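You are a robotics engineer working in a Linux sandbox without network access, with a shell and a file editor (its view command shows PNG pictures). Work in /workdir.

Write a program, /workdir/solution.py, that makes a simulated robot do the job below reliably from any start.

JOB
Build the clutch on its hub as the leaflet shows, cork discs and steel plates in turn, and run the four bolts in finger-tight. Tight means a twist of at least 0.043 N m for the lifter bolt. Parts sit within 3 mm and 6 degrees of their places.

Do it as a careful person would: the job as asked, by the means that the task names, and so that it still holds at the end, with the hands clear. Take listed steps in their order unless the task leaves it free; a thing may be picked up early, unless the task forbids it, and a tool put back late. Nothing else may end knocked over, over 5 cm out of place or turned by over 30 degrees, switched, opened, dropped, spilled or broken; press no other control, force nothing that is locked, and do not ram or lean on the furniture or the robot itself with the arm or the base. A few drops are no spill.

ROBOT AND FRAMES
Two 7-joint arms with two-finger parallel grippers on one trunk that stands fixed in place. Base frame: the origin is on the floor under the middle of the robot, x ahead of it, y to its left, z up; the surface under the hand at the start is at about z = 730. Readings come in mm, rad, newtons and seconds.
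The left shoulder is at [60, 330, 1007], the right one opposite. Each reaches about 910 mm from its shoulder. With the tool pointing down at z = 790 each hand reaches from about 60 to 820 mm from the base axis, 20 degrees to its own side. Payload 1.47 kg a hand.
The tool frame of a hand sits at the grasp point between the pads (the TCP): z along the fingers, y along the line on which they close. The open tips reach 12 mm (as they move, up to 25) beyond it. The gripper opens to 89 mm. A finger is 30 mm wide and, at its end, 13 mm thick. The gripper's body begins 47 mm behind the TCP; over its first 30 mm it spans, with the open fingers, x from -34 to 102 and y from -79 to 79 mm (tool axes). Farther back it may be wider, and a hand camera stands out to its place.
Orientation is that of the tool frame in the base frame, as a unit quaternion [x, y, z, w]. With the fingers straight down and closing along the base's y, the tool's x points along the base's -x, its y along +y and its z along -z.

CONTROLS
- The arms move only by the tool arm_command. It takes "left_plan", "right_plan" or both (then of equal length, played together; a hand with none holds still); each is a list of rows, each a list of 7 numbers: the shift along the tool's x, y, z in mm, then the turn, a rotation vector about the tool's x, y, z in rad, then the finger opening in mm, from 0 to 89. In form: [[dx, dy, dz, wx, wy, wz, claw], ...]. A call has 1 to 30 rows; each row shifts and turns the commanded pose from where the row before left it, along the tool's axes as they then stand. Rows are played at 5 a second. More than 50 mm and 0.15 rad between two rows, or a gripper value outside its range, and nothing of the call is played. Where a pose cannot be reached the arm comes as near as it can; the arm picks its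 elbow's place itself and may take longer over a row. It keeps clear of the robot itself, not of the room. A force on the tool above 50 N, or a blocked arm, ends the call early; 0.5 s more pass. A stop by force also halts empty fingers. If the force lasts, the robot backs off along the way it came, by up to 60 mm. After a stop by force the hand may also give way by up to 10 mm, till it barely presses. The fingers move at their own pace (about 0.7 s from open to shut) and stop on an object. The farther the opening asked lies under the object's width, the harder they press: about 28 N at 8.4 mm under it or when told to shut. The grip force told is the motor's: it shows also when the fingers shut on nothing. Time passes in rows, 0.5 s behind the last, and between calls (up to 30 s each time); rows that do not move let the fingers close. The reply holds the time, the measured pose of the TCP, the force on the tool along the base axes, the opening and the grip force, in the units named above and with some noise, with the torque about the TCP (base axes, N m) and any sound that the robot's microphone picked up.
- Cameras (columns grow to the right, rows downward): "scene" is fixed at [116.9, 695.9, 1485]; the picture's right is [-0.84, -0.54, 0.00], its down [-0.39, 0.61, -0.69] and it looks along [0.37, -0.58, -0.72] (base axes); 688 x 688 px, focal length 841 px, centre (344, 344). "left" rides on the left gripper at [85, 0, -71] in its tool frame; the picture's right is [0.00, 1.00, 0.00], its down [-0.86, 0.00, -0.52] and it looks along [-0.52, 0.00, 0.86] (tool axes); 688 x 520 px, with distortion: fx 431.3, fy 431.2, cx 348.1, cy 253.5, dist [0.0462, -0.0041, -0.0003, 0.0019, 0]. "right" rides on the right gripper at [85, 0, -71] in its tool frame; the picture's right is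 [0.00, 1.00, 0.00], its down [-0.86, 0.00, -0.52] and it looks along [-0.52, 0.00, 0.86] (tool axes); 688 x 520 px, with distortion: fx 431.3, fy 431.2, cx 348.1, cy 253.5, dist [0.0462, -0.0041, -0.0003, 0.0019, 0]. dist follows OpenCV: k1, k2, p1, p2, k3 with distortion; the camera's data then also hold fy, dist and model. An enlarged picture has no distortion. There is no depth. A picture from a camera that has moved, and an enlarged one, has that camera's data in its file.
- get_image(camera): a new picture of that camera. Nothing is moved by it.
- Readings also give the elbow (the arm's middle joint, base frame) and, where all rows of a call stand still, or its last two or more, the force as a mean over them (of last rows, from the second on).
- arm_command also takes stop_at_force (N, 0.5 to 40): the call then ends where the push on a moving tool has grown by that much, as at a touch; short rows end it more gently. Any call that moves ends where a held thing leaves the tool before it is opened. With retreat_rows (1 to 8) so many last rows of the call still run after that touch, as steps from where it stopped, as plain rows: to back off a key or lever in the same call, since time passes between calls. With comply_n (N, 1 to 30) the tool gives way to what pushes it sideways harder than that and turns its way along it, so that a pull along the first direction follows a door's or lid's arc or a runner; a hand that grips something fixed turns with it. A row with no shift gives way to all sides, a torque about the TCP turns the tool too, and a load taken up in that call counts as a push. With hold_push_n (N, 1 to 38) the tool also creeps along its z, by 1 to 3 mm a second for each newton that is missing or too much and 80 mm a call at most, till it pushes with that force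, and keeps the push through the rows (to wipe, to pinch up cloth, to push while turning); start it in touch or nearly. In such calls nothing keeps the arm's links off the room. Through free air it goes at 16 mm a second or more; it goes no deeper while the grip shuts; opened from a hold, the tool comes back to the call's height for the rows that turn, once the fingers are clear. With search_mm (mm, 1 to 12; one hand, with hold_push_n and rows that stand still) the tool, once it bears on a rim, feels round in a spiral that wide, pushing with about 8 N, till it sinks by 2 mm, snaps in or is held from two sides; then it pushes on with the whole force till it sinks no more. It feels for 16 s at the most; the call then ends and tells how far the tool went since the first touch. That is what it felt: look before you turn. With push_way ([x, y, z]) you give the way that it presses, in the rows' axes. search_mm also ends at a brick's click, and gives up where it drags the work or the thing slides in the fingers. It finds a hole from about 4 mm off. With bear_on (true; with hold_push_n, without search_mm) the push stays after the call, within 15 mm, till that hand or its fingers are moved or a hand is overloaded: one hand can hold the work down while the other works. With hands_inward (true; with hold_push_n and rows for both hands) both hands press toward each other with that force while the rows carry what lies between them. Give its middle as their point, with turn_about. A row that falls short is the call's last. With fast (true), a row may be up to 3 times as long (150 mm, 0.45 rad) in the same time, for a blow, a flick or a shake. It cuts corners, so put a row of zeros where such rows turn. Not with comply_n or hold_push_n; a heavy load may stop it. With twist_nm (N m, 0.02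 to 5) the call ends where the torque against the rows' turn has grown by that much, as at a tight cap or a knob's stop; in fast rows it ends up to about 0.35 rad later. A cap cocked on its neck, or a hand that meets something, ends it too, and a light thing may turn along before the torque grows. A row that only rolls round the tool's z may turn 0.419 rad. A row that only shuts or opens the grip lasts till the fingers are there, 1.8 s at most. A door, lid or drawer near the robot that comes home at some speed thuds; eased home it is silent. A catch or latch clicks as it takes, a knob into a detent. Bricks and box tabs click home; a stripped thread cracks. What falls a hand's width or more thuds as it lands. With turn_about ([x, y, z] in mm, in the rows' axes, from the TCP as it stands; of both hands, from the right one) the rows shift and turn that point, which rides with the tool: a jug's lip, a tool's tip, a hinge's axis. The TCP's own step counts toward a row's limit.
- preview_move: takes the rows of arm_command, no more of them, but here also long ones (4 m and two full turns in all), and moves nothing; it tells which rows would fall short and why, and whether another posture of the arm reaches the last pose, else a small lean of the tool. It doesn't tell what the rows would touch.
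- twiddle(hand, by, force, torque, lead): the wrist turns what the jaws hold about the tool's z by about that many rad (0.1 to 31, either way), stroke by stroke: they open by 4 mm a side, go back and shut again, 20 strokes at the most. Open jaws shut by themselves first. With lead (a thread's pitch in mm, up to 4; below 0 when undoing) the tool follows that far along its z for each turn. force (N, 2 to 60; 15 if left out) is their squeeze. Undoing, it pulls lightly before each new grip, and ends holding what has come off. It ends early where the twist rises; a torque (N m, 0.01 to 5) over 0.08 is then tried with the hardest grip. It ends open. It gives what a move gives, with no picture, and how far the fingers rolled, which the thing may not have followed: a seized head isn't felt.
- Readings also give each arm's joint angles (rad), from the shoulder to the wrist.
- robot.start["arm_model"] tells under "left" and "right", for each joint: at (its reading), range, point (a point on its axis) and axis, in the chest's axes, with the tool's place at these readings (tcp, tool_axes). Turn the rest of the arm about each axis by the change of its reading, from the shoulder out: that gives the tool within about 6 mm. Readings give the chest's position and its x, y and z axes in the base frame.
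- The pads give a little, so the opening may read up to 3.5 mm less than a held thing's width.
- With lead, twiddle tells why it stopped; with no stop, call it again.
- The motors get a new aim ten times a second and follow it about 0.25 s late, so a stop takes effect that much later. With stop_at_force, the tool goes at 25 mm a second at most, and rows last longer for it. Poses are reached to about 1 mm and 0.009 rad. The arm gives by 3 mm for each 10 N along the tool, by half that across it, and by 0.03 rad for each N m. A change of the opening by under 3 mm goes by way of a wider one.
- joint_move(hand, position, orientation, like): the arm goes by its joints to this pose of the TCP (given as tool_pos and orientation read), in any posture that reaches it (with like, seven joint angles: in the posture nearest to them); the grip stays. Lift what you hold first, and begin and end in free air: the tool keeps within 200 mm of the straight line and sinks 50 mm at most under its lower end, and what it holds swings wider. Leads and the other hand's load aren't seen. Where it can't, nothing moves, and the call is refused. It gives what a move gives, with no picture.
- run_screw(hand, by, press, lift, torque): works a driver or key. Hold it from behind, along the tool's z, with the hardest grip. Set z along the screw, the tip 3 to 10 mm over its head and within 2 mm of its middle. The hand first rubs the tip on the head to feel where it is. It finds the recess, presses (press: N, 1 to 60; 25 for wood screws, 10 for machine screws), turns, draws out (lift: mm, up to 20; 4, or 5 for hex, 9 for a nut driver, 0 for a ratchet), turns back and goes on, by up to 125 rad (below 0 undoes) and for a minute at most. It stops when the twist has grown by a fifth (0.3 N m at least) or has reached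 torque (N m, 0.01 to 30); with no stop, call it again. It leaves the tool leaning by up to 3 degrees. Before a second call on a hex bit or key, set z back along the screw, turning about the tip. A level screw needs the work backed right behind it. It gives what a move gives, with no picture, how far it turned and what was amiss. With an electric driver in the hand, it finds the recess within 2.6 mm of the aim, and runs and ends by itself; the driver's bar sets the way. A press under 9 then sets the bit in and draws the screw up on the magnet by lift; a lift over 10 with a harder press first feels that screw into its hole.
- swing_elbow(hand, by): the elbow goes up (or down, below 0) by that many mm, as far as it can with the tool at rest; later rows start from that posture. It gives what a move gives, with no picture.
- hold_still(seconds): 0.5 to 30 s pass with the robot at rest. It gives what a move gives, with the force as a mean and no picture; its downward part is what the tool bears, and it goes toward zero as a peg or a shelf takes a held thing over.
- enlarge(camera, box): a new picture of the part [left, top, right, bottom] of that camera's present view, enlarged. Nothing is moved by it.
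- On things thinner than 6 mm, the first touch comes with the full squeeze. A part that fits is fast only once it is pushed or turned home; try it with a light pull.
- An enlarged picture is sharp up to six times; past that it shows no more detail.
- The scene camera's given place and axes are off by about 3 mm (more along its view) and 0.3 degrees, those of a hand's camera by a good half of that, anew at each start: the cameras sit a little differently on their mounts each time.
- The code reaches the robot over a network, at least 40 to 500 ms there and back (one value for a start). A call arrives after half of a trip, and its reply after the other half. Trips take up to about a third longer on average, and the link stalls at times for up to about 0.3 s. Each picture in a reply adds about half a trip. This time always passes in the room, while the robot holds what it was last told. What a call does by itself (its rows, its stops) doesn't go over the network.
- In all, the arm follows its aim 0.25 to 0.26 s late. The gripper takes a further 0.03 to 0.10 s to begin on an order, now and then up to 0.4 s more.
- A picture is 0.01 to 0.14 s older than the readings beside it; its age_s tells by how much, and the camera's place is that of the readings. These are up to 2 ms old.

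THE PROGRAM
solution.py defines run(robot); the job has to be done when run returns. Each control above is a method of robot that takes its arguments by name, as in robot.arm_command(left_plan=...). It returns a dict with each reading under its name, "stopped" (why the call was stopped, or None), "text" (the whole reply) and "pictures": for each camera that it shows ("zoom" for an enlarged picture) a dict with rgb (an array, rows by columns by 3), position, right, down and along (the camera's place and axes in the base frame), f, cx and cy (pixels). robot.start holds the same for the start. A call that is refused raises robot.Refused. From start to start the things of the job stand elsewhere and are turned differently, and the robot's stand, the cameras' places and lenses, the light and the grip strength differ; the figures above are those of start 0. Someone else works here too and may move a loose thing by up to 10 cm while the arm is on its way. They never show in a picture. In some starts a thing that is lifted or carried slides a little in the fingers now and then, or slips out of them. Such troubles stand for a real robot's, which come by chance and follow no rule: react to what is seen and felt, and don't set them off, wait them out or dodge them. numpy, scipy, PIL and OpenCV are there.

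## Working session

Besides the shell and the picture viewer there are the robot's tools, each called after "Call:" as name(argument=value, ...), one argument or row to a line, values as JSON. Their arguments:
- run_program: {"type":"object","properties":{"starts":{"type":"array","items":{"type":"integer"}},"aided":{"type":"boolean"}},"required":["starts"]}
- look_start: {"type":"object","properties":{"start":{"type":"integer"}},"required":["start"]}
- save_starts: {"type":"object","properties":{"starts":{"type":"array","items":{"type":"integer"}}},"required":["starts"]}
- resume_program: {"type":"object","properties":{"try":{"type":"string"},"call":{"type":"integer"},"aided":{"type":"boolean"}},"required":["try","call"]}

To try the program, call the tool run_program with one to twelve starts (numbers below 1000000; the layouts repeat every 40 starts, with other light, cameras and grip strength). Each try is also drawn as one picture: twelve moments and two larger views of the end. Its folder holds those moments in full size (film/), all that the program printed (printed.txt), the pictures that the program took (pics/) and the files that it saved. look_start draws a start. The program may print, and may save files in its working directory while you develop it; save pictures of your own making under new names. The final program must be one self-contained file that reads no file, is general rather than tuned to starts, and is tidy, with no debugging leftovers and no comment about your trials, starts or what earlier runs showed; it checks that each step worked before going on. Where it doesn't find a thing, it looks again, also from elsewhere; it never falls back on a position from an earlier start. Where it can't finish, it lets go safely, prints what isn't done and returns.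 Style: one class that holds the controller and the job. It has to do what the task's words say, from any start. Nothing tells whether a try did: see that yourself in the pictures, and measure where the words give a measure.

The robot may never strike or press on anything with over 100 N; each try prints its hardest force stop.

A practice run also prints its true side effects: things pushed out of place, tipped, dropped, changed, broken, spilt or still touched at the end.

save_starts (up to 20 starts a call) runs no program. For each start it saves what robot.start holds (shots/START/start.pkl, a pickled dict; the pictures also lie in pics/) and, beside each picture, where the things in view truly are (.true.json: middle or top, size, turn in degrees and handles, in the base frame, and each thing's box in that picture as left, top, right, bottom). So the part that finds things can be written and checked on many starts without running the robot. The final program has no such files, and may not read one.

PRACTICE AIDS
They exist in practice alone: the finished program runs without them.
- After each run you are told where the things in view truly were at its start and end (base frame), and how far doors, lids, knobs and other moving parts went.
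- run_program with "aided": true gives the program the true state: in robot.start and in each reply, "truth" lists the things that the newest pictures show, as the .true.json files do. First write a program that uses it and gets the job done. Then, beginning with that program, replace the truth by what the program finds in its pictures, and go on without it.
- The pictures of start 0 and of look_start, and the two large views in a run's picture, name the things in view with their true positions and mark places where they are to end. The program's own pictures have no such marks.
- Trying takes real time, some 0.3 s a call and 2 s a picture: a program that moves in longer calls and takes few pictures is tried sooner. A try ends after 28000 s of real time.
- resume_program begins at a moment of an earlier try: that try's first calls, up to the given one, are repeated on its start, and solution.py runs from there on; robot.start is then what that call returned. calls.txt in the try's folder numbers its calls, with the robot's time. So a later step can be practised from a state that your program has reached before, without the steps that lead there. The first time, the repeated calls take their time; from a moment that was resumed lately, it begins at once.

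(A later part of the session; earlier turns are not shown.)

```bash
cd /workdir && cat src/e_room.py src/m_core.py
```

```text
# ------------------------------------------------------------ room and grips
# Obstacles are rows of x, y, z and a radius.

def surface(model):
    """Points spread over a shape, a few mm apart."""
    points = [model.edges[:, :3]]
    for x, y, inner, outer, bottom, top in model.tubes:
        for radius in np.linspace(inner, outer, int((outer - inner) / 6) + 2):
            levels = int((top - bottom) / 6) + 2 if radius in (inner, outer) else 2
            ring = circle(radius, max(6, int(radius * 1.8)), (x, y))[0]
            points += [ring + z * UP for z in np.linspace(bottom, top, levels)]
    points = np.vstack(points)
    return points[np.unique(np.rint(points / [2, 2, 1]), axis=0, return_index=True)[1]]


SURFACES = {kind: surface(model) for kind, model in SHAPES.items()}


def skin(thing):
    return to_world(thing.pose, SURFACES[thing.kind])


def middle(thing):
    return to_world(thing.pose, UP * SHAPES[thing.kind].height / 2)


def balls(points, radius):
    return np.c_[points, np.full(len(points), radius)]


def box_gaps(boxes, points, radii):
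    """For each box, how far the nearest ball is from it; below zero if one is inside."""
    if not len(points):
        return np.full(len(boxes), 99.0)
    outside = np.maximum(boxes[:, None, 0] - points, points - boxes[:, None, 1])
    return (norm(np.maximum(outside, 0)) + np.minimum(outside.max(2), 0) - radii).min(1)


def ball_gap(first, second):
    if not len(first) or not len(second):
        return 99.0
    return (cdist(first[:, :3], second[:, :3]) - first[:, 3:] - second[:, 3]).min()


def arm_balls(points):
    """Balls that fill an arm from the elbow to the wrist."""
    return balls(np.vstack([np.linspace(points[3], points[4], 7), np.linspace(points[4], points[6], 3)[1:]]), 55)


def hand_axes(yaw, lean):
    """Tool axes; a positive lean raises the camera, and at yaw 180 the camera is ahead."""
    return about_z(yaw) @ about_y(lean) @ FINGERS_DOWN


def make_grip(thing, frame, yaw, lean, point, below, width, cost, play=7.0, squeeze=None):
    """A grip on a point with the fingers' lowest corner so far below it, all along the frame's z."""
    axes, slant = frame @ hand_axes(yaw, lean), np.radians(abs(lean))
    across = np.sign(lean) * min(below / (2 * np.sin(slant) + 1e-9) - 16, 0)
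    back = (below - (16 - abs(across)) * np.sin(slant)) / np.cos(slant)
    pose = (point - axes @ [across, 0, tip_reach(width) - back], axes)
    return Record(local=compose(inverse(thing.pose), pose), way=frame[:, 2], width=width, cost=cost,
                  opening=width + play, claw=0.0 if squeeze is None else width - squeeze,
                  point=to_local(thing.pose, point), below=below)


def rim_grips(thing):
    """Pinches across the rim of a disc or plate with the corners of the fingers."""
    rims = {"cork": [(0, 40.1, 57, 0), (15, 40.1, 51, 1.5)], "steel": [(0, 37.3, 51.1, 0), (15, 40.1, 51.1, 2)],
            "gold": [(0, 29, 53, 0)]}[thing.kind]
    level, depths = {"cork": (1.5, (3.5, 2)), "steel": (1, (3, 1.3)), "gold": (10, (4.5,))}[thing.kind]
    for first, inner, outer, cost in rims:
        for angle in range(first, 360, 30):
            point = to_world(thing.pose, spoke(float(angle)) * (inner + outer) / 2 + level * UP)
            low = max(0, RIB_TOP + 2 - point[2]) if thing.kind != "gold" else 0
            for side, (rank, below) in product((-90, 90), enumerate(depths)):
                yield make_grip(thing, thing.pose[1], angle + side, 30, point, min(below, point[2] - TABLE + 1),
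                                outer - inner, cost + 3 * rank + 0.5 * low,
                                squeeze=None if thing.kind == "gold" else 4.5)


def star_grips(thing):
    """Grips over two sides of the star plate, or over two opposite lobes."""
    point = to_world(thing.pose, 2.5 * UP)
    for yaw in range(0, 360, 90):
        yield make_grip(thing, thing.pose[1], yaw, 0, point, 2.0, 46.4, 0, play=8)
        yield make_grip(thing, thing.pose[1], yaw + 45, 0, point, 2.0, 59.6, 1, play=8)
        yield make_grip(thing, thing.pose[1], yaw + 45, 30, point, 2.5, 59.6, 2, play=8)


def standing_grips(thing):
    """Grips on the upper end of a spring or bolt that stands."""
    level, below, width, leans = (16, 7, 16, (30, 15, 42, 0)) if thing.kind == "spring" else (19, 2.3, 11, (0,))
    point = to_world(thing.pose, level * UP)
    for yaw, (rank, lean) in product(range(0, 360, 15), enumerate(leans)):
        yield make_grip(thing, np.eye(3), yaw, lean, point, below, width, rank, play=9)


def grips_on(thing):
    if thing.kind in ("cork", "steel", "gold"):
        return list(rim_grips(thing))
    return list(star_grips(thing) if thing.kind == "star" else standing_grips(thing))


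# ------------------------------------------------------------------ the job

class Clutch:
    """Drives the robot and builds the clutch."""

    def __init__(self, robot):
        self.robot = robot
        self.state = dict(robot.start)
        self.arms = {hand: self.read_arm(hand) for hand in HANDS}
        self.aim = {hand: self.measured(hand) for hand in HANDS}
        self.claw = {hand: self.opening(hand) for hand in HANDS}
        self.mount = {hand: MOUNT for hand in HANDS}
        self.bench_edge = -487.0
        self.leaflet = np.zeros((0, 4))
        self.hub = None
        self.loose, self.built = [], []
        self.load = dict.fromkeys(HANDS)

    # -------------------------------------------------------------- readings

    def read_arm(self, hand):
        model = self.state["arm_model"][hand]
        chest, points = np.array(self.state["chest position"], float), np.array(model["point"], float)
        return Record(chest=chest, points=points, axes=unit(model["axis"]), at=np.array(model["at"]),
                      limits=np.array(model["range"]), shoulder=chest + points[0],
                      tool=(np.array(model["tcp"]), np.array(model["tool_axes"]).T),
                      side=1 if hand == "right" else -1)

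    def call(self, control, **arguments):
        reply = getattr(self.robot, control)(**arguments)
        self.state.update(reply)
        return reply

    def measured(self, hand):
        return (np.array(self.state[hand + "_tool_pos"], float),
                Rotation.from_quat(self.state[hand + "_orientation"]).as_matrix())

    def opening(self, hand):
        return float(np.clip(self.state[hand + "_opening"], 0, WIDE_OPEN))

    def tool(self, hand):
        """Best guess of the tool's pose: the reading and the aim each err by about as much."""
        change = change_between(self.aim[hand], self.measured(hand))
        return moved(self.aim[hand], change * (0.55 if norm(change[:3]) < 3 else 1))

    # ---------------------------------------------------------------- motion

    def play(self, hand, rows, **options):
        """Plays rows; tells whether they ran to their end."""
        rows = [[float(value) for value in row] for row in rows]
        reply = self.call("arm_command", **{hand + "_plan": rows}, **options)
        for row in rows:
            self.aim[hand] = compose(self.aim[hand], (row[:3], turn(row[3:6])))
        gave_way = "hold_push_n" in options or "comply_n" in options
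        if reply["stopped"] or gave_way or norm(self.aim[hand][0] - self.measured(hand)[0]) > 8:
            self.aim[hand] = self.measured(hand)
        return not reply["stopped"]

    def slide(self, hand, pose, step=20.0, **options):
        """Moves the tool along a straight line, so many mm a row."""
        start = self.aim[hand]
        change = change_between(start, pose)
        count = int(max(1, np.ceil(norm(change[:3]) / step), np.ceil(norm(change[3:]) / 0.12)))
        poses = [moved(start, change * k / count) for k in range(count + 1)]
        steps = [compose(inverse(a), b) for a, b in zip(poses, poses[1:])]
        rows = [[*shift, *turn_of(axes), self.claw[hand]] for shift, axes in steps]
        return all(self.play(hand, rows[k:k + 30], **options) for k in range(0, count, 30))

    def shift(self, hand, offset, step=20.0, **options):
        return self.slide(hand, (self.aim[hand][0] + offset, self.aim[hand][1]), step, **options)

    def set_claw(self, hand, opening, rows=1):
        self.claw[hand] = float(np.clip(opening, 0, WIDE_OPEN))
        self.play(hand, [[0, 0, 0, 0, 0, 0, self.claw[hand]]] * rows)

    def posture(self, hand, pose):
        """Joint angles that reach a pose and keep the arm off the wall, or None."""
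        for lean in (0, 25, 50, 80):
            angles = arm_angles(self.arms[hand], pose, lean)
            if angles is None or hand == "left":
                return angles
            if forearm_edge(*arm_chain(self.arms[hand], angles)[:2]) > self.bench_edge:
                return angles
        return None

    def swing_to(self, hand, pose, angles):
        """One move by the joints; tells whether it got there."""
        try:
            reply = self.call("joint_move", hand=hand, position=pose[0].tolist(), like=angles.tolist(),
                              orientation=Rotation.from_matrix(pose[1]).as_quat().tolist())
        except self.robot.Refused as refusal:
            log('REFUSED', refusal)  #D
            return False
        arrived = not reply["stopped"] and norm(self.measured(hand)[0] - pose[0]) < 6
        self.aim[hand] = pose if arrived else self.measured(hand)
        return arrived

    # -------------------------------------------------------------- pictures

    def picture(self, hand, box=(0, 0, *FRAME)):
        reply = self.call("enlarge", camera=hand, box=[int(side) for side in box])
        view = make_view(reply["pictures"]["zoom"])
        view.hand, view.tool = hand, self.tool(hand)
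        view.pose = compose(view.tool, self.mount[hand])
        return view

    def look(self, hand, points=None, margin=8.0):
        """A picture, enlarged to these points and a margin in mm, with the fingers masked out."""
        box = (0, 0, *FRAME)
        if points is not None:
            local = to_local(compose(self.tool(hand), self.mount[hand]), np.atleast_2d(points))
            depth = np.maximum(local[:, 2:], 30)
            pixels, pad = LENS_CENTRE + LENS_FOCAL * local[:, :2] / depth, LENS_FOCAL * margin / depth
            low, high = (np.clip(corner, 0, FRAME) for corner in ((pixels - pad).min(0), (pixels + pad).max(0)))
            size = FRAME * min(1, max(*((high - low) / FRAME), 0.17))
            corner = np.clip((low + high - size) / 2, 0, FRAME - size)
            box = (*corner, *(corner + size))
        view = self.picture(hand, box)
        for block in hand_boxes(self.opening(hand))[:6]:
            corners = project(view, to_world(view.tool, box_corners(block + [[-0.5], [0.5]])))
            cv2.fillConvexPoly(view.free, cv2.convexHull(np.rint(corners).astype(np.int32)), 0)
        return view

    def calibrate(self, hand):
        """Finds where the camera really sits on its hand, from the open fingers in its picture."""
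        views = [self.picture(hand, (left, 248, left + 360, 520)) for left in (0, 328)]
        self.mount[hand] = mount_from_fingers(views, WIDE_OPEN - 0.1)
```

```bash
cd /workdir && cat src/n_travel.py src/p_handle.py
```

```text
    # ---------------------------------------------------------------- travel

    def joints(self, hand):
        return np.array(self.state[hand + "_joint angles"], float)

    def obstacles(self, hand, ignore=()):
        """All that a hand must keep clear of, the other arm included."""
        other = HANDS[1 - HANDS.index(hand)]
        points, _, tool = arm_chain(self.arms[other], self.joints(other))
        others_hand = to_world(tool, [(0, 0, -20), (0, -35, -70), (0, 35, -70), (55, 0, -80), (0, 0, -140)])
        things = [thing for thing in [self.hub, *self.built, *self.loose]
                  if thing is not None and not any(thing is item for item in ignore)]
        return np.vstack([balls(skin(thing), 0) for thing in things]
                         + [self.leaflet, arm_balls(points) + [0, 0, 0, 20], balls(others_hand, 70)])

    def room(self, pose, obstacles, opening, shut=None):
        """The least clearance of a hand at this pose; its body needs more than its fingers."""
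        boxes = hand_boxes(opening, shut)
        local = to_local(pose, obstacles[:, :3])
        near = norm(local - [20, 0, -120]) < 200 + obstacles[:, 3]
        corners = to_world(pose, box_corners(boxes))
        gaps = np.minimum(box_gaps(boxes, local[near], obstacles[near, 3]),
                          corners[..., 1].min(1) - self.bench_edge + 14)
        return min(gaps[:4].min(), gaps[4:].min() - 5, corners[4:, :, 2].min() - RIB_TOP - 4)

    def arm_room(self, hand, angles, obstacles):
        points, ways, _ = arm_chain(self.arms[hand], angles)
        links = arm_balls(points)
        gap = min(ball_gap(links, obstacles[obstacles[:, 2] > TABLE + 45]), links[:, 2].min() - TABLE - 85)
        if hand == "right":
            gap = min(gap, forearm_edge(points, ways) - self.bench_edge + 5, links[:, 1].min() - 50 - self.bench_edge)
        return gap

    def strain(self, hand, pose, obstacles):
        """How awkward a pose is for an arm, or None where the arm cannot take it."""
        angles = self.posture(hand, pose)
        if angles is None or self.arm_room(hand, angles, obstacles) < 0:
            return None
        return (max(0, abs(angles[6]) - 1.6) + max(0, abs(angles[4]) - 1.0) + 8 * max(0, 0.4 - abs(angles[5]))
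                + 4 * max(0, 1.0 - angles[3]) + 3 * max(0, angles[3] - 2.7) + 2 * abs(angles[2]))

    def load_points(self, hand, pose):
        load = self.load[hand]
        return to_world(compose(pose, load.held), SURFACES[load.kind][::5]) if load else np.zeros((0, 3))

    def lowest(self, hand, pose):
        corners = to_world(pose, box_corners(hand_boxes(self.opening(hand)))).reshape(-1, 3)
        return np.vstack([corners, self.load_points(hand, pose)])[:, 2].min()

    def lifted(self, hand, pose):
        return pose[0] + UP * max(0, CRUISE - self.lowest(hand, pose)), pose[1]

    def path_is_clear(self, hand, start, end, obstacles):
        """Whether a move by the joints draws away from all that is near and meets nothing."""
        first, last = (arm_chain(self.arms[hand], angles)[2] for angles in (start, end))
        change = change_between(first, last)
        upright = norm(change[:2]) < 8 and norm(change[3:]) < 0.1 and abs(end - start).max() < 0.6
        length = max(norm(change[:3]) + 100 * norm(change[3:]), 150 * abs(end - start).max())
        shares = np.linspace(0, 1, int(length / 18) + 3)
        rooms, heights = [], []
        for share in shares:
            angles = start + share * (end - start)
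            pose = arm_chain(self.arms[hand], angles)[2]
            carried = self.load_points(hand, pose)
            gaps = [self.room(pose, obstacles, self.opening(hand)), self.arm_room(hand, angles, obstacles) + 12]
            if len(carried):
                near = obstacles[norm(obstacles[:, :3] - carried.mean(0)) < 80 + obstacles[:, 3]]
                gaps += [ball_gap(balls(carried, 0), near), carried[:, 1].min() - self.bench_edge + 14]
            rooms.append(min(gaps))
            heights.append(self.lowest(hand, pose))

        def keeps(values, enough, slope):
            ramps = np.minimum(values[0] + slope * length * shares, values[-1] + slope * length * (1 - shares))
            return (values >= np.minimum(enough, ramps - 2)).all()

        if upright:
            return keeps(rooms, 2, 0)
        return keeps(rooms, 10, 0.1) and keeps(heights, TABLE + 50, 0.6)

    def rest_pose(self, hand):
        return np.array([430, 330 if hand == "left" else self.bench_edge + 170, 960.0]), hand_axes(180, 0)

    def travel(self, hand, pose, ignore=()):
        """Takes the tool to a pose by a clear route; tells whether it got there."""
        obstacles = self.obstacles(hand, ignore)
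        high, over, rest = self.lifted(hand, self.aim[hand]), self.lifted(hand, pose), self.rest_pose(hand)
        halfway = ((high[0] + over[0]) / 2 + [-40, 0, 80], rest[1])
        for route in ([pose], [over, pose], [high, pose], [high, over, pose], [high, halfway, over, pose],
                      [high, rest, over, pose]):
            stops = [self.aim[hand]] + route
            route = [b for a, b in zip(stops, route) if b is pose or norm(change_between(a, b)) > 1e-3]
            postures = [self.joints(hand)] + [self.posture(hand, stop) for stop in route]
            if all(angles is not None for angles in postures) and all(
                    self.path_is_clear(hand, a, b, obstacles) for a, b in zip(postures, postures[1:])):
                log('travel', hand, len(route), pose[0], np.degrees(postures[-1]).round())  #D
                if all(self.swing_to(hand, stop, angles) for stop, angles in zip(route, postures[1:])):
                    return True
                break
        log('NO TRAVEL', hand, pose[0], pose[1][:, 2], pose[1][:, 0])  #D
        return False

    def rest(self, hand):
        pose = self.rest_pose(hand)
        if norm(self.aim[hand][0] - pose[0]) > 10 and not self.travel(hand, pose):
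            self.shift(hand, self.lifted(hand, self.aim[hand])[0] - self.aim[hand][0] + 20 * UP, stop_at_force=15)
            self.travel(hand, pose)

    def make_way_for(self, hand):
        self.rest(HANDS[1 - HANDS.index(hand)])

    def hands_for(self, point):
        return HANDS if point[1] > 0 else HANDS[::-1]

    def view_from(self, hand, point, distance, slopes=(90, 75, 62), bearings=range(0, 360, 45), ignore=()):
        """Takes a camera to where it sees a point from one of these elevations and bearings."""
        self.make_way_for(hand)
        obstacles, choices = self.obstacles(hand, ignore), []
        for (rank, slope), bearing in product(enumerate(slopes), bearings):
            eye = point + distance * (spoke(float(bearing)) * np.cos(np.radians(slope)) + UP * np.sin(np.radians(slope)))
            for roll in range(0, 360, 30) if slope < 89 or bearing == bearings[0] else ():
                camera = swing(-UP, point - eye) @ about_z(roll) @ about_x(180 - 9)
                pose = compose((eye, camera), inverse(self.mount[hand]))
                if degrees_between(pose[1][:, 2], -UP) < 78 and self.lowest(hand, pose) > TABLE + 45:
                    strain = self.strain(hand, pose, obstacles)
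                    if strain is not None:
                        away = abs(self.posture(hand, pose) - self.joints(hand)).max()
                        choices.append((strain + 2.5 * rank + 0.5 * away, pose))
        poses = (pose for _, pose in sorted(choices, key=itemgetter(0))
                 if self.room(pose, obstacles, self.opening(hand)) > 12)
        return any(self.travel(hand, pose) for pose in islice(poses, 4))

    # ------------------------------------------------------------ picking up

    def covers_of(self, thing):
        return [other for other in [self.hub, *self.built] if other is not thing]

    def see_again(self, hand, thing, doubt):
        """Fits a thing anew where it is thought to be; tells whether it is there."""
        view = self.look(hand, skin(thing), 5)
        found = fit(view, thing.kind, thing.pose, doubt, self.covers_of(thing))
        log('  again', desc(found), 'moved', change_between(thing.pose, found.pose)[:3])  #D
        if found.score > 0.4:
            thing.pose = found.pose
        return found.score > 0.4

    def grip_choices(self, hand, thing):
        """The grips that this hand can take on a thing, best first."""
        obstacles, choices = self.obstacles(hand, [thing]), []
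        for grip in grips_on(thing):
            pose = compose(thing.pose, grip.local)
            strain = self.strain(hand, pose, obstacles)
            room = -1 if strain is None else self.room(pose, obstacles, grip.opening, grip.width)
            if room > -0.3:
                again = sum(norm(pose[0] - tried) < 6 for tried in thing.tried)
                choices.append((grip.cost + strain + 1.2 * max(0, 4 - room) + 4 * again, grip, pose, room))
        for cost, grip, pose, room in sorted(choices, key=itemgetter(0)):
            above = [(pose[0] + HOVER * grip.way + z * UP, pose[1]) for z in (0, 25, 60, 100)]
            if all(self.room(stop, obstacles, grip.opening) > min(room, 2) - 0.5
                   and self.strain(hand, stop, obstacles) is not None for stop in above):
                log('grip', hand, thing.kind, 'cost %.1f room %.1f' % (cost, room), 'at', to_world(thing.pose, grip.point), 'below', grip.below, 'width', grip.width, 'z', pose[1][:, 2], 'of', len(choices))  #D
                yield grip

    def close_in(self, hand, thing, grip):
        """Brings the open fingers round a thing; tells whether they are where they should be."""
        for _ in range(3):
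            before = self.push(hand)
            if not self.slide(hand, compose(thing.pose, grip.local), 3, stop_at_force=14):
                return False
            bears = self.push(hand) - before > 2
            if not self.see_again(hand, thing, spread(1, 1, 1, 1)):
                return False
            wanted = compose(thing.pose, grip.local)
            miss = to_world(self.tool(hand), to_local(grip.local, grip.point)) - to_world(thing.pose, grip.point)
            high, aside = miss @ grip.way, abs(miss @ wanted[1][:, 1])
            log('  close in', miss, 'high %.1f aside %.1f' % (high, aside), 'push %.1f' % (self.push(hand) - before))  #D
            if aside < 2.5 and -1.3 < high < (0.8 if not bears else max(0.8, grip.below - 0.2)):
                return True
            self.shift(hand, 4 * grip.way)
        return False

    def push(self, hand):
        return self.state[hand + "_force"][2]

    def holds(self, hand):
        load = self.load[hand]
        return load is not None and self.opening(hand) > load.width - 2.2

    def see_load(self, hand, doubt, also=()):
        """Measures where the held thing sits in the hand; gives the picture, or None if it is not seen."""
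        load = self.load[hand]
        guess = Record(kind=load.kind, pose=compose(self.tool(hand), load.held))
        view = self.look(hand, np.vstack([skin(guess), *also]), 3)
        found = fit(view, load.kind, guess.pose, doubt)
        log('  load sc %.2f' % found.score, 'slid', change_between(load.held, compose(inverse(view.tool), found.pose)) * [1, 1, 1, 57, 57, 57], 'opening', self.opening(hand), self.state[hand + '_finger_force'])  #D
        if found.score < 0.4:
            return None
        load.held = compose(inverse(view.tool), found.pose)
        return view

    def lift_off(self, hand):
        """Raises the held thing, first drawing it out from under the hub's flange."""
        points = to_local(self.hub.pose, self.load_points(hand, self.aim[hand]))
        under = (norm(points[:, :2]) < FLANGE + 4) & (points[:, 2] < FLANGE_TOP)
        if under.any():
            self.shift(hand, UP * np.clip(FLANGE_TOP - 7 - points[under, 2].max(), 1, 12), 3)
            way = unit(points.mean(0) * [1, 1, 0]) @ self.hub.pose[1].T
            self.shift(hand, way * (FLANGE + 7 - norm(points[:, :2]).min()), 4, stop_at_force=10)
        self.shift(hand, 26 * UP, 5)

    def pick_up(self, hand, thing, grip):
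        """One go at picking a thing up; tells whether it is in the hand."""
        self.set_claw(hand, grip.opening)
        pose = compose(thing.pose, grip.local)
        thing.tried.append(pose[0])
        if not self.travel(hand, (pose[0] + HOVER * grip.way, pose[1])):
            return False
        if self.see_again(hand, thing, spread(2, 1.5, 2, 2)) and self.close_in(hand, thing, grip):
            held = compose(inverse(self.tool(hand)), thing.pose)
            self.set_claw(hand, grip.claw, 2)
            log('  shut', self.opening(hand), self.state[hand + '_finger_force'], self.state[hand + '_force'])  #D
            self.load[hand] = Record(kind=thing.kind, held=held, width=grip.width)
            if self.holds(hand):
                self.lift_off(hand)
            if self.holds(hand) and self.see_load(hand, spread(1.5, 1.5, 3, 3)):
                self.load[hand].width = self.opening(hand)
                self.loose = [other for other in self.loose if other is not thing]
                return True
            self.let_go(hand, grip.opening)
        self.shift(hand, 20 * grip.way)
        return False

    def let_go(self, hand, opening):
        self.load[hand] = None
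        self.set_claw(hand, opening, 2)

    # ---------------------------------------------------------------- fitting

    def tool_for(self, hand, place, height):
        """The tool's pose that holds the load over its place on the hub, at a height."""
        goal = compose(self.hub.pose, (np.r_[place[0][:2], height], place[1]))
        return compose(goal, inverse(self.load[hand].held))

    def turns_for(self, hand, place, mouth):
        """The ways to turn the load over its place, best first, each with the height it can go down to."""
        load, obstacles, choices = self.load[hand], self.obstacles(hand), []
        step = SHAPES[load.kind].period if load.kind not in ("spring", "bolt") else 15
        for angle in range(0, 360, step):
            turned = (place[0], place[1] @ about_z(angle))
            strains = [self.strain(hand, self.tool_for(hand, turned, mouth + rise), obstacles) for rise in (0, 50)]
            if None not in strains:
                heights = np.arange(mouth + 6, place[0][2] - 0.1, -0.5)
                clear = takewhile(lambda z: self.room(self.tool_for(hand, turned, z), obstacles,
                                                      load.width + 7, load.width) > 0.8, heights)
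                depth = min(clear, default=None)
                if depth is not None:
                    choices.append((max(strains) + 0.25 * depth + max(0, depth - mouth + 6), turned, depth))
        log('turns', [(round(c[0], 1), round(c[2], 1)) for c in sorted(choices, key=itemgetter(0))[:4]])  #D
        return [choice[1:] for choice in sorted(choices, key=itemgetter(0))]

    def line_up(self, hand, place, height, tolerance, tries=6):
        """Brings the load over its place until the picture shows it within the tolerance."""
        load, goal = self.load[hand], (np.r_[place[0][:2], height], place[1])
        offsets = [np.zeros(3)]
        for attempt in range(tries):
            pose = self.tool_for(hand, place, height)
            self.slide(hand, (pose[0] + np.mean(offsets, 0), pose[1]), 3, stop_at_force=6)
            posts = to_world(self.hub.pose, [(*post, POST_TOP) for post in POSTS])
            view = self.holds(hand) and self.see_load(hand, spread(0.7, 0.7, 1.5, 1.5), [posts - 6, posts + 6])
            if not view:
                return False
            part = Record(kind=load.kind, pose=compose(view.tool, load.held))
            hub = fit(view, "hub", self.hub.pose, spread(1.2, 0.8, 0.3, 0.3), [part, *self.built])
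            miss = change_between(compose(hub.pose, goal), part.pose)
            log('  miss', miss * [1, 1, 1, 57, 57, 57], 'hub', to_world(hub.pose, goal[0]) - to_world(self.hub.pose, goal[0]), 'sc %.2f' % hub.score, 'F', self.state[hand + '_force'])  #D
            if norm(miss[:2]) < tolerance * (1 + 0.15 * attempt) and norm(miss[3:]) < 0.035:
                return True
            offsets.append((to_world(hub.pose, goal[0]) - to_world(self.hub.pose, goal[0])) * [1, 1, 0])
        return norm(miss[:2]) < 2.5 * tolerance
```

```bash
cd /workdir && cat dev/build.py dev/hooks.py dev/x3.py dev/x4.py dev/fake.py dev/t9.py dev/lib.py dev/show.py dev/truth.py
```

```text
import glob,sys,re
src=''.join(open(f).read() for f in sorted(glob.glob('/workdir/src/*.py')))
if sys.argv[1:]==['final']:
    src=''.join(l for l in src.splitlines(True) if not l.rstrip().endswith('#D'))
else:
    src+=open('/workdir/dev/hooks.py').read()
    for a in sys.argv[1:]: src+='\n\n'+open(f'/workdir/dev/{a}.py').read()
open('/workdir/solution.py','w').write(src); compile(src,'solution.py','exec'); print(len(src.splitlines()),'lines')


# ---- development hooks (not part of the final program)
import pickle as _pk, os as _os, time as _time
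np.set_printoptions(precision=2, suppress=True, linewidth=200)
_LOG = open('log.txt', 'a', buffering=1) if _os.path.basename(_os.getcwd()) not in ('dev', 'workdir') else None
_N = [0, 0]
def log(*a):
    print('[%d/%d]' % tuple(_N), *a, file=_LOG)
def desc(t): return '%s %s tilt %.1f yaw %.1f sc %.2f' % (t.kind, t.pose[0], degrees_between(t.pose[1][:, 2], UP), heading(t.pose[1][:, 0]), t.score)
def _hook():
    call, picture, init = Clutch.call, Clutch.picture, Clutch.__init__
    def call2(self, control, **k):
        _N[0] += 1
        r = call(self, control, **k)
        if r.get('stopped'): log(control, 'STOP', r['stopped'])
        if control == 'twiddle' or 'search_mm' in k: log(r['text'][:420].replace('\n', ' | '))
        return r
    def picture2(self, hand, box=(0, 0, *FRAME)):
        v = picture(self, hand, box); _N[1] += 1
        d = dict(png=cv2.imencode('.jpg', v.rgb[..., ::-1], [1, 97, cv2.IMWRITE_JPEG_SAMPLING_FACTOR, cv2.IMWRITE_JPEG_SAMPLING_FACTOR_444])[1], pose=v.pose, tool=v.tool, focal=v.focal, centre=v.centre, hand=hand, opening=self.opening(hand), n=tuple(_N), aim=self.aim[hand], measured=self.measured(hand), q=self.state[hand + '_joint angles'], truth=self.state.get('truth'))
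        with open('views.pk', 'ab') as f: _pk.dump(d, f)
        return v
    def init2(self, robot):
        if 'arm_model' not in robot.start: robot.start['arm_model'] = _pk.load(open('/workdir/runs/007_start0/arm.pkl', 'rb'))
        init(self, robot)
    Clutch.call, Clutch.picture, Clutch.__init__ = call2, picture2, init2
_hook()
P0={'cork':[(396,196,743),(503,240,743),(474,383,743),(597,355,740)],'steel':[(563,-309,740),(481,-411,740),(370,-107,737)],'gold':[(418,-262,743)],'star':[(493,38,739)],
 'spring':[(515,-84,730),(618,57,736),(641,-110,736),(672,117,730)],'bolt':[(332,49,730),(504,-25,730),(709,-281,730),(718,-96,730)]}
def setup(c,resumed=None):
    c.hub=Record(kind='hub',pose=(np.array([429.8,-25.6,738.]),np.eye(3)))
    c.loose=[Record(kind=k,pose=(np.array(p,float),np.eye(3)),tried=[]) for k in P0 for p in P0[k]]
    c.leaflet=balls(np.array([(750+z*.45,y,730+z) for y in range(-190,240,15) for z in range(0,290,15)],float),10)
    if resumed:
        c.mount['right']=(MOUNT[0]+MOUNT[1]@[.59,.6,4.92],MOUNT[1]); c.mount['left']=(MOUNT[0]+MOUNT[1]@[.61,1.6,.01],MOUNT[1])
    else:
        for h in HANDS: c.swing_to(h,c.rest_pose(h),c.posture(h,c.rest_pose(h))); c.calibrate(h)
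def getit(c,kind,hand=None):
    t=[t for t in c.loose if t.kind==kind][0]; h=hand or c.hands_for(t.pose[0])[0]
    for k in range(3):
        c.set_claw(h,89); assert c.view_from(h,middle(t),250,ignore=[])
        small=kind in('bolt','spring'); f=fit(c.look(h,skin(t),12),kind,t.pose,spread(3,.7 if small else 3,1 if small else 7,3),[c.hub],any_twist=kind!='bolt'); t.pose=f.pose; log('seen',desc(f))
        if c.pick_up(h,t,next(c.grip_choices(h,t))): return h
    assert 0
def result(c,h,kind,place):
    c.set_claw(h,89); c.view_from(h,to_world(c.hub.pose,[0,0,50]),220,(62,))
    v=c.look(h,skin(c.hub)[skin(c.hub)[:,2]>755],6); hub=fit(v,'hub',c.hub.pose,spread(1,1,.3,.3),c.built)
    t=max((fit(v,kind,compose(c.hub.pose,(place[0]+UP*z,place[1])),spread(1,3,4,2),[c.hub],any_twist=kind=='spring') for z in(0,6,12,20)),key=lambda t:t.score); log('RESULT',desc(t),to_local(hub.pose,t.pose[0]),'for',place[0])
    c.built.append(Record(kind=kind,pose=compose(c.hub.pose,place)))
def ring(c,kind,z):
    h=getit(c,kind); place=(np.array([0,0,z]),np.eye(3)); turned,depth=c.turns_for(h,place,DRUM_TOP)[0]; depth=max(depth,DRUM_TOP+.5)
    assert c.travel(h,c.tool_for(h,turned,depth+14))
    ok=c.line_up(h,turned,depth,.9); log('lined',ok,depth)
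    c.let_go(h,c.opening(h)+7); c.shift(h,UP*25); result(c,h,kind,place)
STACK=[('cork',26),('steel',29),('cork',31),('steel',34),('cork',36),('steel',39),('cork',41)]
def run(robot):
    c=Clutch(robot); setup(c)
    for kind,z in STACK: ring(c,kind,z)
    h=getit(c,'gold'); place=(np.array([0,0,44.]),np.eye(3)); turned,depth=c.turns_for(h,place,POST_TOP)[0]
    assert c.travel(h,c.tool_for(h,turned,POST_TOP+14))
    ok=c.line_up(h,turned,POST_TOP+2,.5); log('lined',ok,depth)
from lib import *
def fake(start=0):
    S=pickle.load(open(f'/workdir/shots/{start}/start.pkl','rb')); S['arm_model']=pickle.load(open('/workdir/runs/007_start0/arm.pkl','rb')); c=Clutch(Record(start=S,Refused=ValueError))
    def swing_to(hand,pose,angles):
        c.aim[hand]=pose; c.state[hand+'_joint angles']=angles; c.state[hand+'_tool_pos']=pose[0]; c.state[hand+'_orientation']=Rotation.from_matrix(pose[1]).as_quat(); return True
    def set_claw(hand,o,rows=1): c.state[hand+'_opening']=o; c.claw[hand]=o
    c.swing_to=swing_to; c.set_claw=set_claw; c.calibrate=lambda h:0
    return c
from fake import *
exec(open('x3.py').read())
c=fake(); setup(c)
for t in list(c.loose):
    h=c.hands_for(t.pose[0])[0]; t0=time.time(); c.set_claw(h,89); r=c.view_from(h,middle(t),250); t1=time.time()
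    g=next(c.grip_choices(h,t),None); t2=time.time()
    if g is None: print('NO GRIP',t.kind,t.pose[0]); continue
    c.set_claw(h,g.opening); p=compose(t.pose,g.local); c.travel(h,(p[0]+15*UP,p[1])); c.load[h]=Record(kind=t.kind,held=inverse(g.local),width=g.width)
    c.loose=[o for o in c.loose if o is not t]
    ring_=t.kind in('cork','steel'); place=(np.array([*(POSTS[0] if t.kind in('bolt','spring') else (0,0)),{'gold':44,'spring':47.4,'star':69.4,'bolt':60.4}.get(t.kind,30)]),np.eye(3))
    t3=time.time(); T=c.turns_for(h,place,DRUM_TOP if ring_ else POST_TOP); t4=time.time(); c.travel(h,c.tool_for(h,T[0][0],(DRUM_TOP if ring_ else POST_TOP)+16)); c.load[h]=None; print('   times',r,np.round([t1-t0,t2-t1,t3-t2,t4-t3,time.time()-t4],2))
import glob,pickle,sys,os,time,json
sys.path.insert(0,'/workdir/dev')
from mont import mont
_src=''.join(open(_f).read() for _f in sorted(glob.glob('/workdir/src/*.py'))); open('/tmp/all_src.py','w').write(_src); exec(compile(_src,'/tmp/all_src.py','exec'),globals())
np.set_printoptions(precision=2,suppress=True,linewidth=200)
def oldviews(run,tag):
    L=pickle.load(open(f'/workdir/runs/{run}/log.pkl','rb'))
    return [make_view(l['pics']['zoom']) for l in L if l['name']=='enlarge' and l['tag']==tag]
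def draw(view,things,im=None,sc=1,col=(0,255,0),covers=()):
    im=cv2.resize(view.rgb[...,::-1].copy(),None,fx=sc,fy=sc,interpolation=cv2.INTER_CUBIC) if im is None else im
    for t in things:
        P,T=outline(view,t.kind,t.pose,covers)
        for u in (project(view,P)+.5)*sc-.5: cv2.circle(im,(int(u[0]*16),int(u[1]*16)),14,col,-1,cv2.LINE_AA,4)
    return im
def desc(t): return '%s %s tilt %.1f yaw %.1f sc %.2f'%(t.kind,t.pose[0],degrees_between(t.pose[1][:,2],UP),heading(t.pose[1][:,0]),t.score)
def pklviews(run,tag=None):
    out=[]
    for c in pickle.load(open(f'/workdir/runs/{run}/views.pkl','rb')):
        if tag is None or c['tag']==tag:
            c['rgb']=cv2.imdecode(c['png'],1)[...,::-1]; v=make_view(c); v.raw=c; out.append(v)
    return out
def runviews(run,idx=None):
    out={}; f=open(glob.glob(f'/workdir/runs/{run}*/views.pk')[0] if not os.path.exists(f'/workdir/runs/{run}') else f'/workdir/runs/{run}/views.pk','rb')
    while 1:
        try: d=pickle.load(f)
        except EOFError: break
        if idx is not None and d['n'][1] not in idx: continue
        rgb=np.ascontiguousarray(cv2.imdecode(d.pop('png'),1)[...,::-1]); v=Record(rgb=rgb,blurred={},free=np.ones(rgb.shape[:2],np.uint8),**d)
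        for block in hand_boxes(min(v.opening,89))[:6]:
            c=project(v,to_world(v.tool,box_corners(block+[[-.5],[.5]]))); cv2.fillConvexPoly(v.free,cv2.convexHull(np.rint(c).astype(np.int32)),0)
        out[d['n'][1]]=v
    return out
def show(run,idx,cols=4,w=480,out='/workdir/view/a.png'):
    V=runviews(run,idx); ims=[]
    for i,v in V.items():
        im=v.rgb[...,::-1].copy(); cv2.putText(im,'%d (%d)'%(i,v.n[0]),(8,30),0,1,(0,255,255),2); ims.append(im)
    mont(ims,cols,out,w)
def log(*a): print(*a)
from lib import *
idx=None if sys.argv[2]=='all' else [k for p in sys.argv[2].split(',') for k in (range(int(p.split('-')[0]),int(p.split('-')[1])+1) if '-' in p else [int(p)])]
show(sys.argv[1],idx,int(sys.argv[3]) if len(sys.argv)>3 else 4,int(sys.argv[4]) if len(sys.argv)>4 else 450)
import json
def truth(s):
    T={}
    for c in ['scene','left','right']:
        for t in json.load(open(f'/workdir/shots/{s}/pics/000_{c}.true.json'))['things']:
            T[(t['name'],tuple(t['centre']))]=t
    return list(T.values())
```

View /workdir/start0/pics/000_scene.png

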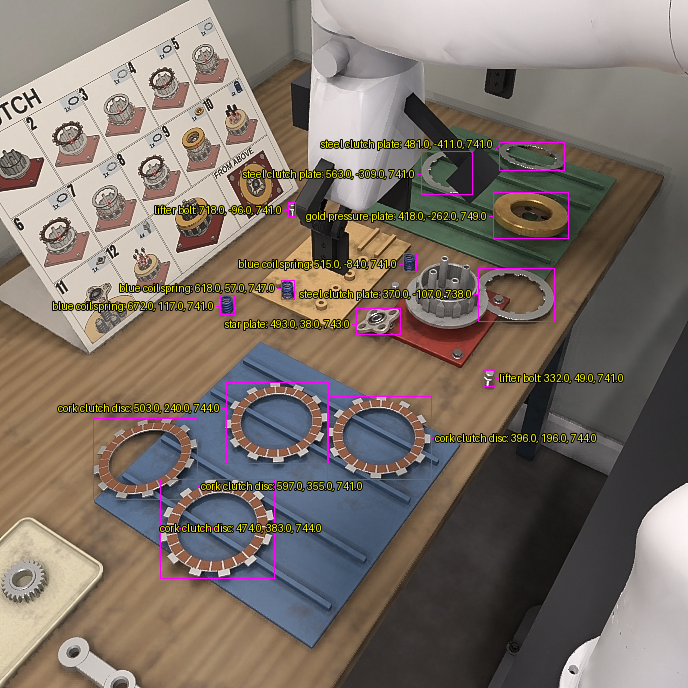

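```bash
cd /workdir && python3 dev/build.py x3 x4 && ls runs | tail -20 && ls view | head -50
```

```text
1150 lines
012_start12
012_start15
012_start2
012_start20
012_start21
012_start22
012_start23
012_start3
012_start6
012_start8
012_start9
013_start0
014_start0
015_start0
016_start0
017_start0
018_start0
019_start0
020_start0
021_start0
a.png
m1.png
m2.png
m3.png
sv0.png
sv35.png
```

Call:
run_program(
  starts=[0],
)

```text
start 0: the program crashed; ended at 79 s after 59 calls; force stops 0; side effects: none; picture: runs/022_start0/film.png
truly, at the start (base frame, mm): cork clutch disc middle [474.0, 383.0, 744.0], turned 106.0 degrees; steel clutch plate middle [481.0, -411.0, 741.0], turned -176.0 degrees; cork clutch disc middle [396.0, 196.0, 744.0], turned 178.0 degrees; steel clutch plate middle [370.0, -107.0, 738.0], turned -40.0 degrees; cork clutch disc middle [597.0, 355.0, 741.0], turned -44.0 degrees; steel clutch plate middle [563.0, -309.0, 741.0], turned -100.0 degrees; cork clutch disc middle [503.0, 240.0, 744.0], turned -172.0 degrees; gold pressure plate middle [418.0, -262.0, 749.0], turned 74.0 degrees; blue coil spring middle [515.0, -84.0, 741.0], turned -16.0 degrees; blue coil spring middle [641.0, -110.0, 747.0], turned 123.0 degrees; blue coil spring middle [672.0, 117.0, 741.0], turned -106.0 degrees; blue coil spring middle [618.0, 57.0, 747.0], turned -165.0 degrees; star plate middle [493.0, 38.0, 743.0], turned 93.0 degrees; lifter bolt middle [718.0, -96.0, 741.0], turned 109.0 degrees; lifter bolt middle [332.0, 49.0, 741.0], turned 38.0 degrees; lifter bolt middle [709.0, -281.0, 741.0], turned 83.0 degrees
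truly, at the end (base frame, mm): cork clutch disc middle [474.0, 383.0, 744.0], turned 106.0 degrees; steel clutch plate middle [480.0, -413.0, 741.0], turned -176.0 degrees; cork clutch disc middle [430.0, -25.0, 766.0], turned -180.0 degrees; steel clutch plate middle [370.0, -107.0, 738.0], turned -40.0 degrees; cork clutch disc middle [597.0, 355.0, 741.0], turned -44.0 degrees; steel clutch plate middle [564.0, -326.0, 743.0], turned -94.0 degrees; cork clutch disc middle [503.0, 240.0, 744.0], turned -172.0 degrees; gold pressure plate middle [418.0, -263.0, 749.0], turned 73.0 degrees; blue coil spring middle [515.0, -84.0, 741.0], turned -16.0 degrees; blue coil spring middle [641.0, -110.0, 747.0], turned 123.0 degrees; blue coil spring middle [672.0, 117.0, 741.0], turned -106.0 degrees; blue coil spring middle [618.0, 57.0, 747.0], turned -165.0 degrees; star plate middle [493.0, 38.0, 743.0], turned 93.0 degrees; lifter bolt middle [718.0, -96.0, 741.0], turned 109.0 degrees; lifter bolt middle [332.0, 49.0, 741.0], turned 38.0 degrees; lifter bolt middle [709.0, -281.0, 741.0], turned 83.0 degrees
Traceback (most recent call last):
  File "solution.py", line 1147, in run
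    for kind,z in STACK: ring(c,kind,z)
                         ~~~~^^^^^^^^^^
  File "solution.py", line 1139, in ring
    assert c.travel(h,c.tool_for(h,turned,depth+14))
           ~~~~~~~~^^^^^^^^^^^^^^^^^^^^^^^^^^^^^^^^^
AssertionError
```

```bash
cd /workdir && cat runs/022_start0/log.txt; cd dev; python3 show.py 022 5-22 5 380
```

```text
[7/4] travel left 1 [352.09 171.4  896.36] [ 39. -27.   0. 158. -30.  45.  90.]
[9/5] seen cork [396.54 196.12 743.42] tilt 0.3 yaw -2.2 sc 0.88
[9/5] grip left cork cost 0.7 room 6.1 at [445.06 194.24 744.95] below 3.5 width 16.9 z [-0.02 -0.49 -0.87] of 76
[10/5] travel left 2 [445.05 194.85 786.44] [   9.    9.   -0.  142.   53.   38. -129.]
[13/6]   again cork [396.48 195.58 742.82] tilt 0.6 yaw -2.3 sc 0.82 moved [-0.06 -0.54 -0.59]
[15/7]   again cork [396.04 195.79 742.19] tilt 0.8 yaw -2.3 sc 0.83 moved [-0.44  0.21 -0.63]
[15/7]   close in [0.3  0.   1.27] high 1.3 aside 0.3 push 0.0
[18/8]   again cork [397.15 196.39 742.97] tilt 0.4 yaw -2.3 sc 0.82 moved [1.11 0.6  0.78]
[18/8]   close in [-1.04 -0.94 -0.13] high -0.1 aside 1.0 push 0.5
[19/8]   shut 16.5 10.4 [0.2, 0.0, -0.4]
[21/9]   load sc 0.78 slid [-0.11  1.37  1.05  1.33 -0.02  0.29] opening 16.5 10.6
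[21/9] turns [(np.float64(21.6), np.float64(53.8)), (np.float64(22.4), np.float64(53.8)), (np.float64(23.5), np.float64(54.8)), (np.float64(27.1), np.float64(57.8))]
[21/9] travel left 3 [479.11 -25.62 833.52] [ 35.  19.  -0. 122.  51.  33. -98.]
[26/10]   load sc 0.77 slid [-0.24 -0.11  0.33  0.97 -0.18  0.62] opening 15.8 10.5
[26/10]   miss [ 0.09  0.54 -1.08  0.42 -1.08 -0.32] hub [ 0.08 -0.09  1.07] sc 0.74 F [-0.1, -0.7, 0.8]
[26/10] lined True 53.8
[29/10] travel left 1 [444.53  57.63 889.19] [ 21.   4.  -0. 132.  55.  50. -72.]
[31/11] RESULT cork [429.77 -26.12 764.92] tilt 0.2 yaw 0.2 sc 0.73 [-0.07 -0.79 25.33] for [ 0  0 26]
[32/11] travel left 1 [430. 330. 960.] [  0. -19.   0. 137.   0.  62.   0.]
[33/11] travel right 1 [ 518.95 -333.77  897.88] [ -3.  -6.  -0. 143.  27.  27. -55.]
[35/12] seen steel [ 561.67 -309.64  739.37] tilt 6.3 yaw -10.2 sc 0.88
[35/12] grip right steel cost 1.3 room 16.4 at [ 533.14 -343.05  744.23] below 3 width 13.800000000000004 z [ 0.38 -0.42 -0.83] of 86
[36/12] travel right 2 [ 532.95 -338.1   785.88] [  4.  15.  -0. 137. -78.  27. 115.]
[39/13]   again steel [ 562.78 -309.3   739.49] tilt 6.1 yaw -10.2 sc 0.90 moved [1.1  0.34 0.12]
[41/14]   again steel [ 562.45 -309.49  738.73] tilt 6.1 yaw -10.4 sc 0.89 moved [-0.33 -0.2  -0.76]
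[41/14]   close in [0.96 0.03 1.56] high 1.6 aside 0.5 push 4.0
[42/14]   shut 13.5 10.3 [-0.2, 2.5, 4.8]
[43/14] arm_command STOP stopped in row 1 (right hand): the held thing left the tool; the commanded pose is now the measured one
[46/14] travel right 1 [ 518.98 -283.62  896.61] [  9.  -5.   0. 141. -29.  30.  62.]
[48/15] seen steel [ 555.24 -317.33  740.03] tilt 6.8 yaw -8.0 sc 0.87
[48/15] grip right steel cost 0.9 room 6.0 at [ 590.07 -344.29  743.91] below 3 width 13.800000000000004 z [ 0.3   0.29 -0.91] of 86
[49/15] travel right 2 [ 590.12 -339.78  785.61] [   0.   22.   -4.  126.   53.   24. -104.]
[52/16]   again steel [ 555.98 -318.08  740.98] tilt 7.2 yaw -8.1 sc 0.88 moved [ 0.74 -0.75  0.95]
[54/17]   again steel [ 555.54 -317.93  739.66] tilt 7.3 yaw -8.2 sc 0.86 moved [-0.44  0.15 -1.32]
[54/17]   close in [ 1.04 -0.37  1.85] high 1.8 aside 1.2 push 2.6
[55/17]   shut 13.9 10.6 [-1.0, 0.8, 4.2]
[57/18]   load sc 0.88 slid [ 0.53  1.31 -0.49  1.13  1.12  0.34] opening 13.9 10.6
[57/18] turns [(np.float64(23.7), np.float64(54.8)), (np.float64(24.2), np.float64(55.8)), (np.float64(24.2), np.float64(55.3)), (np.float64(25.0), np.float64(55.8))]
[57/18] travel right 3 [386.17 -25.29 836.74] [ 52.  23.   0. 109. -18.  73. 150.]
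[59/18] joint_move STOP stopped (right hand): the held thing left the tool; the commanded pose is now the measured one
[59/18] NO TRAVEL right [386.17 -25.29 836.74] [-0.01 -0.49 -0.87] [ 0.01 -0.87  0.49]
```

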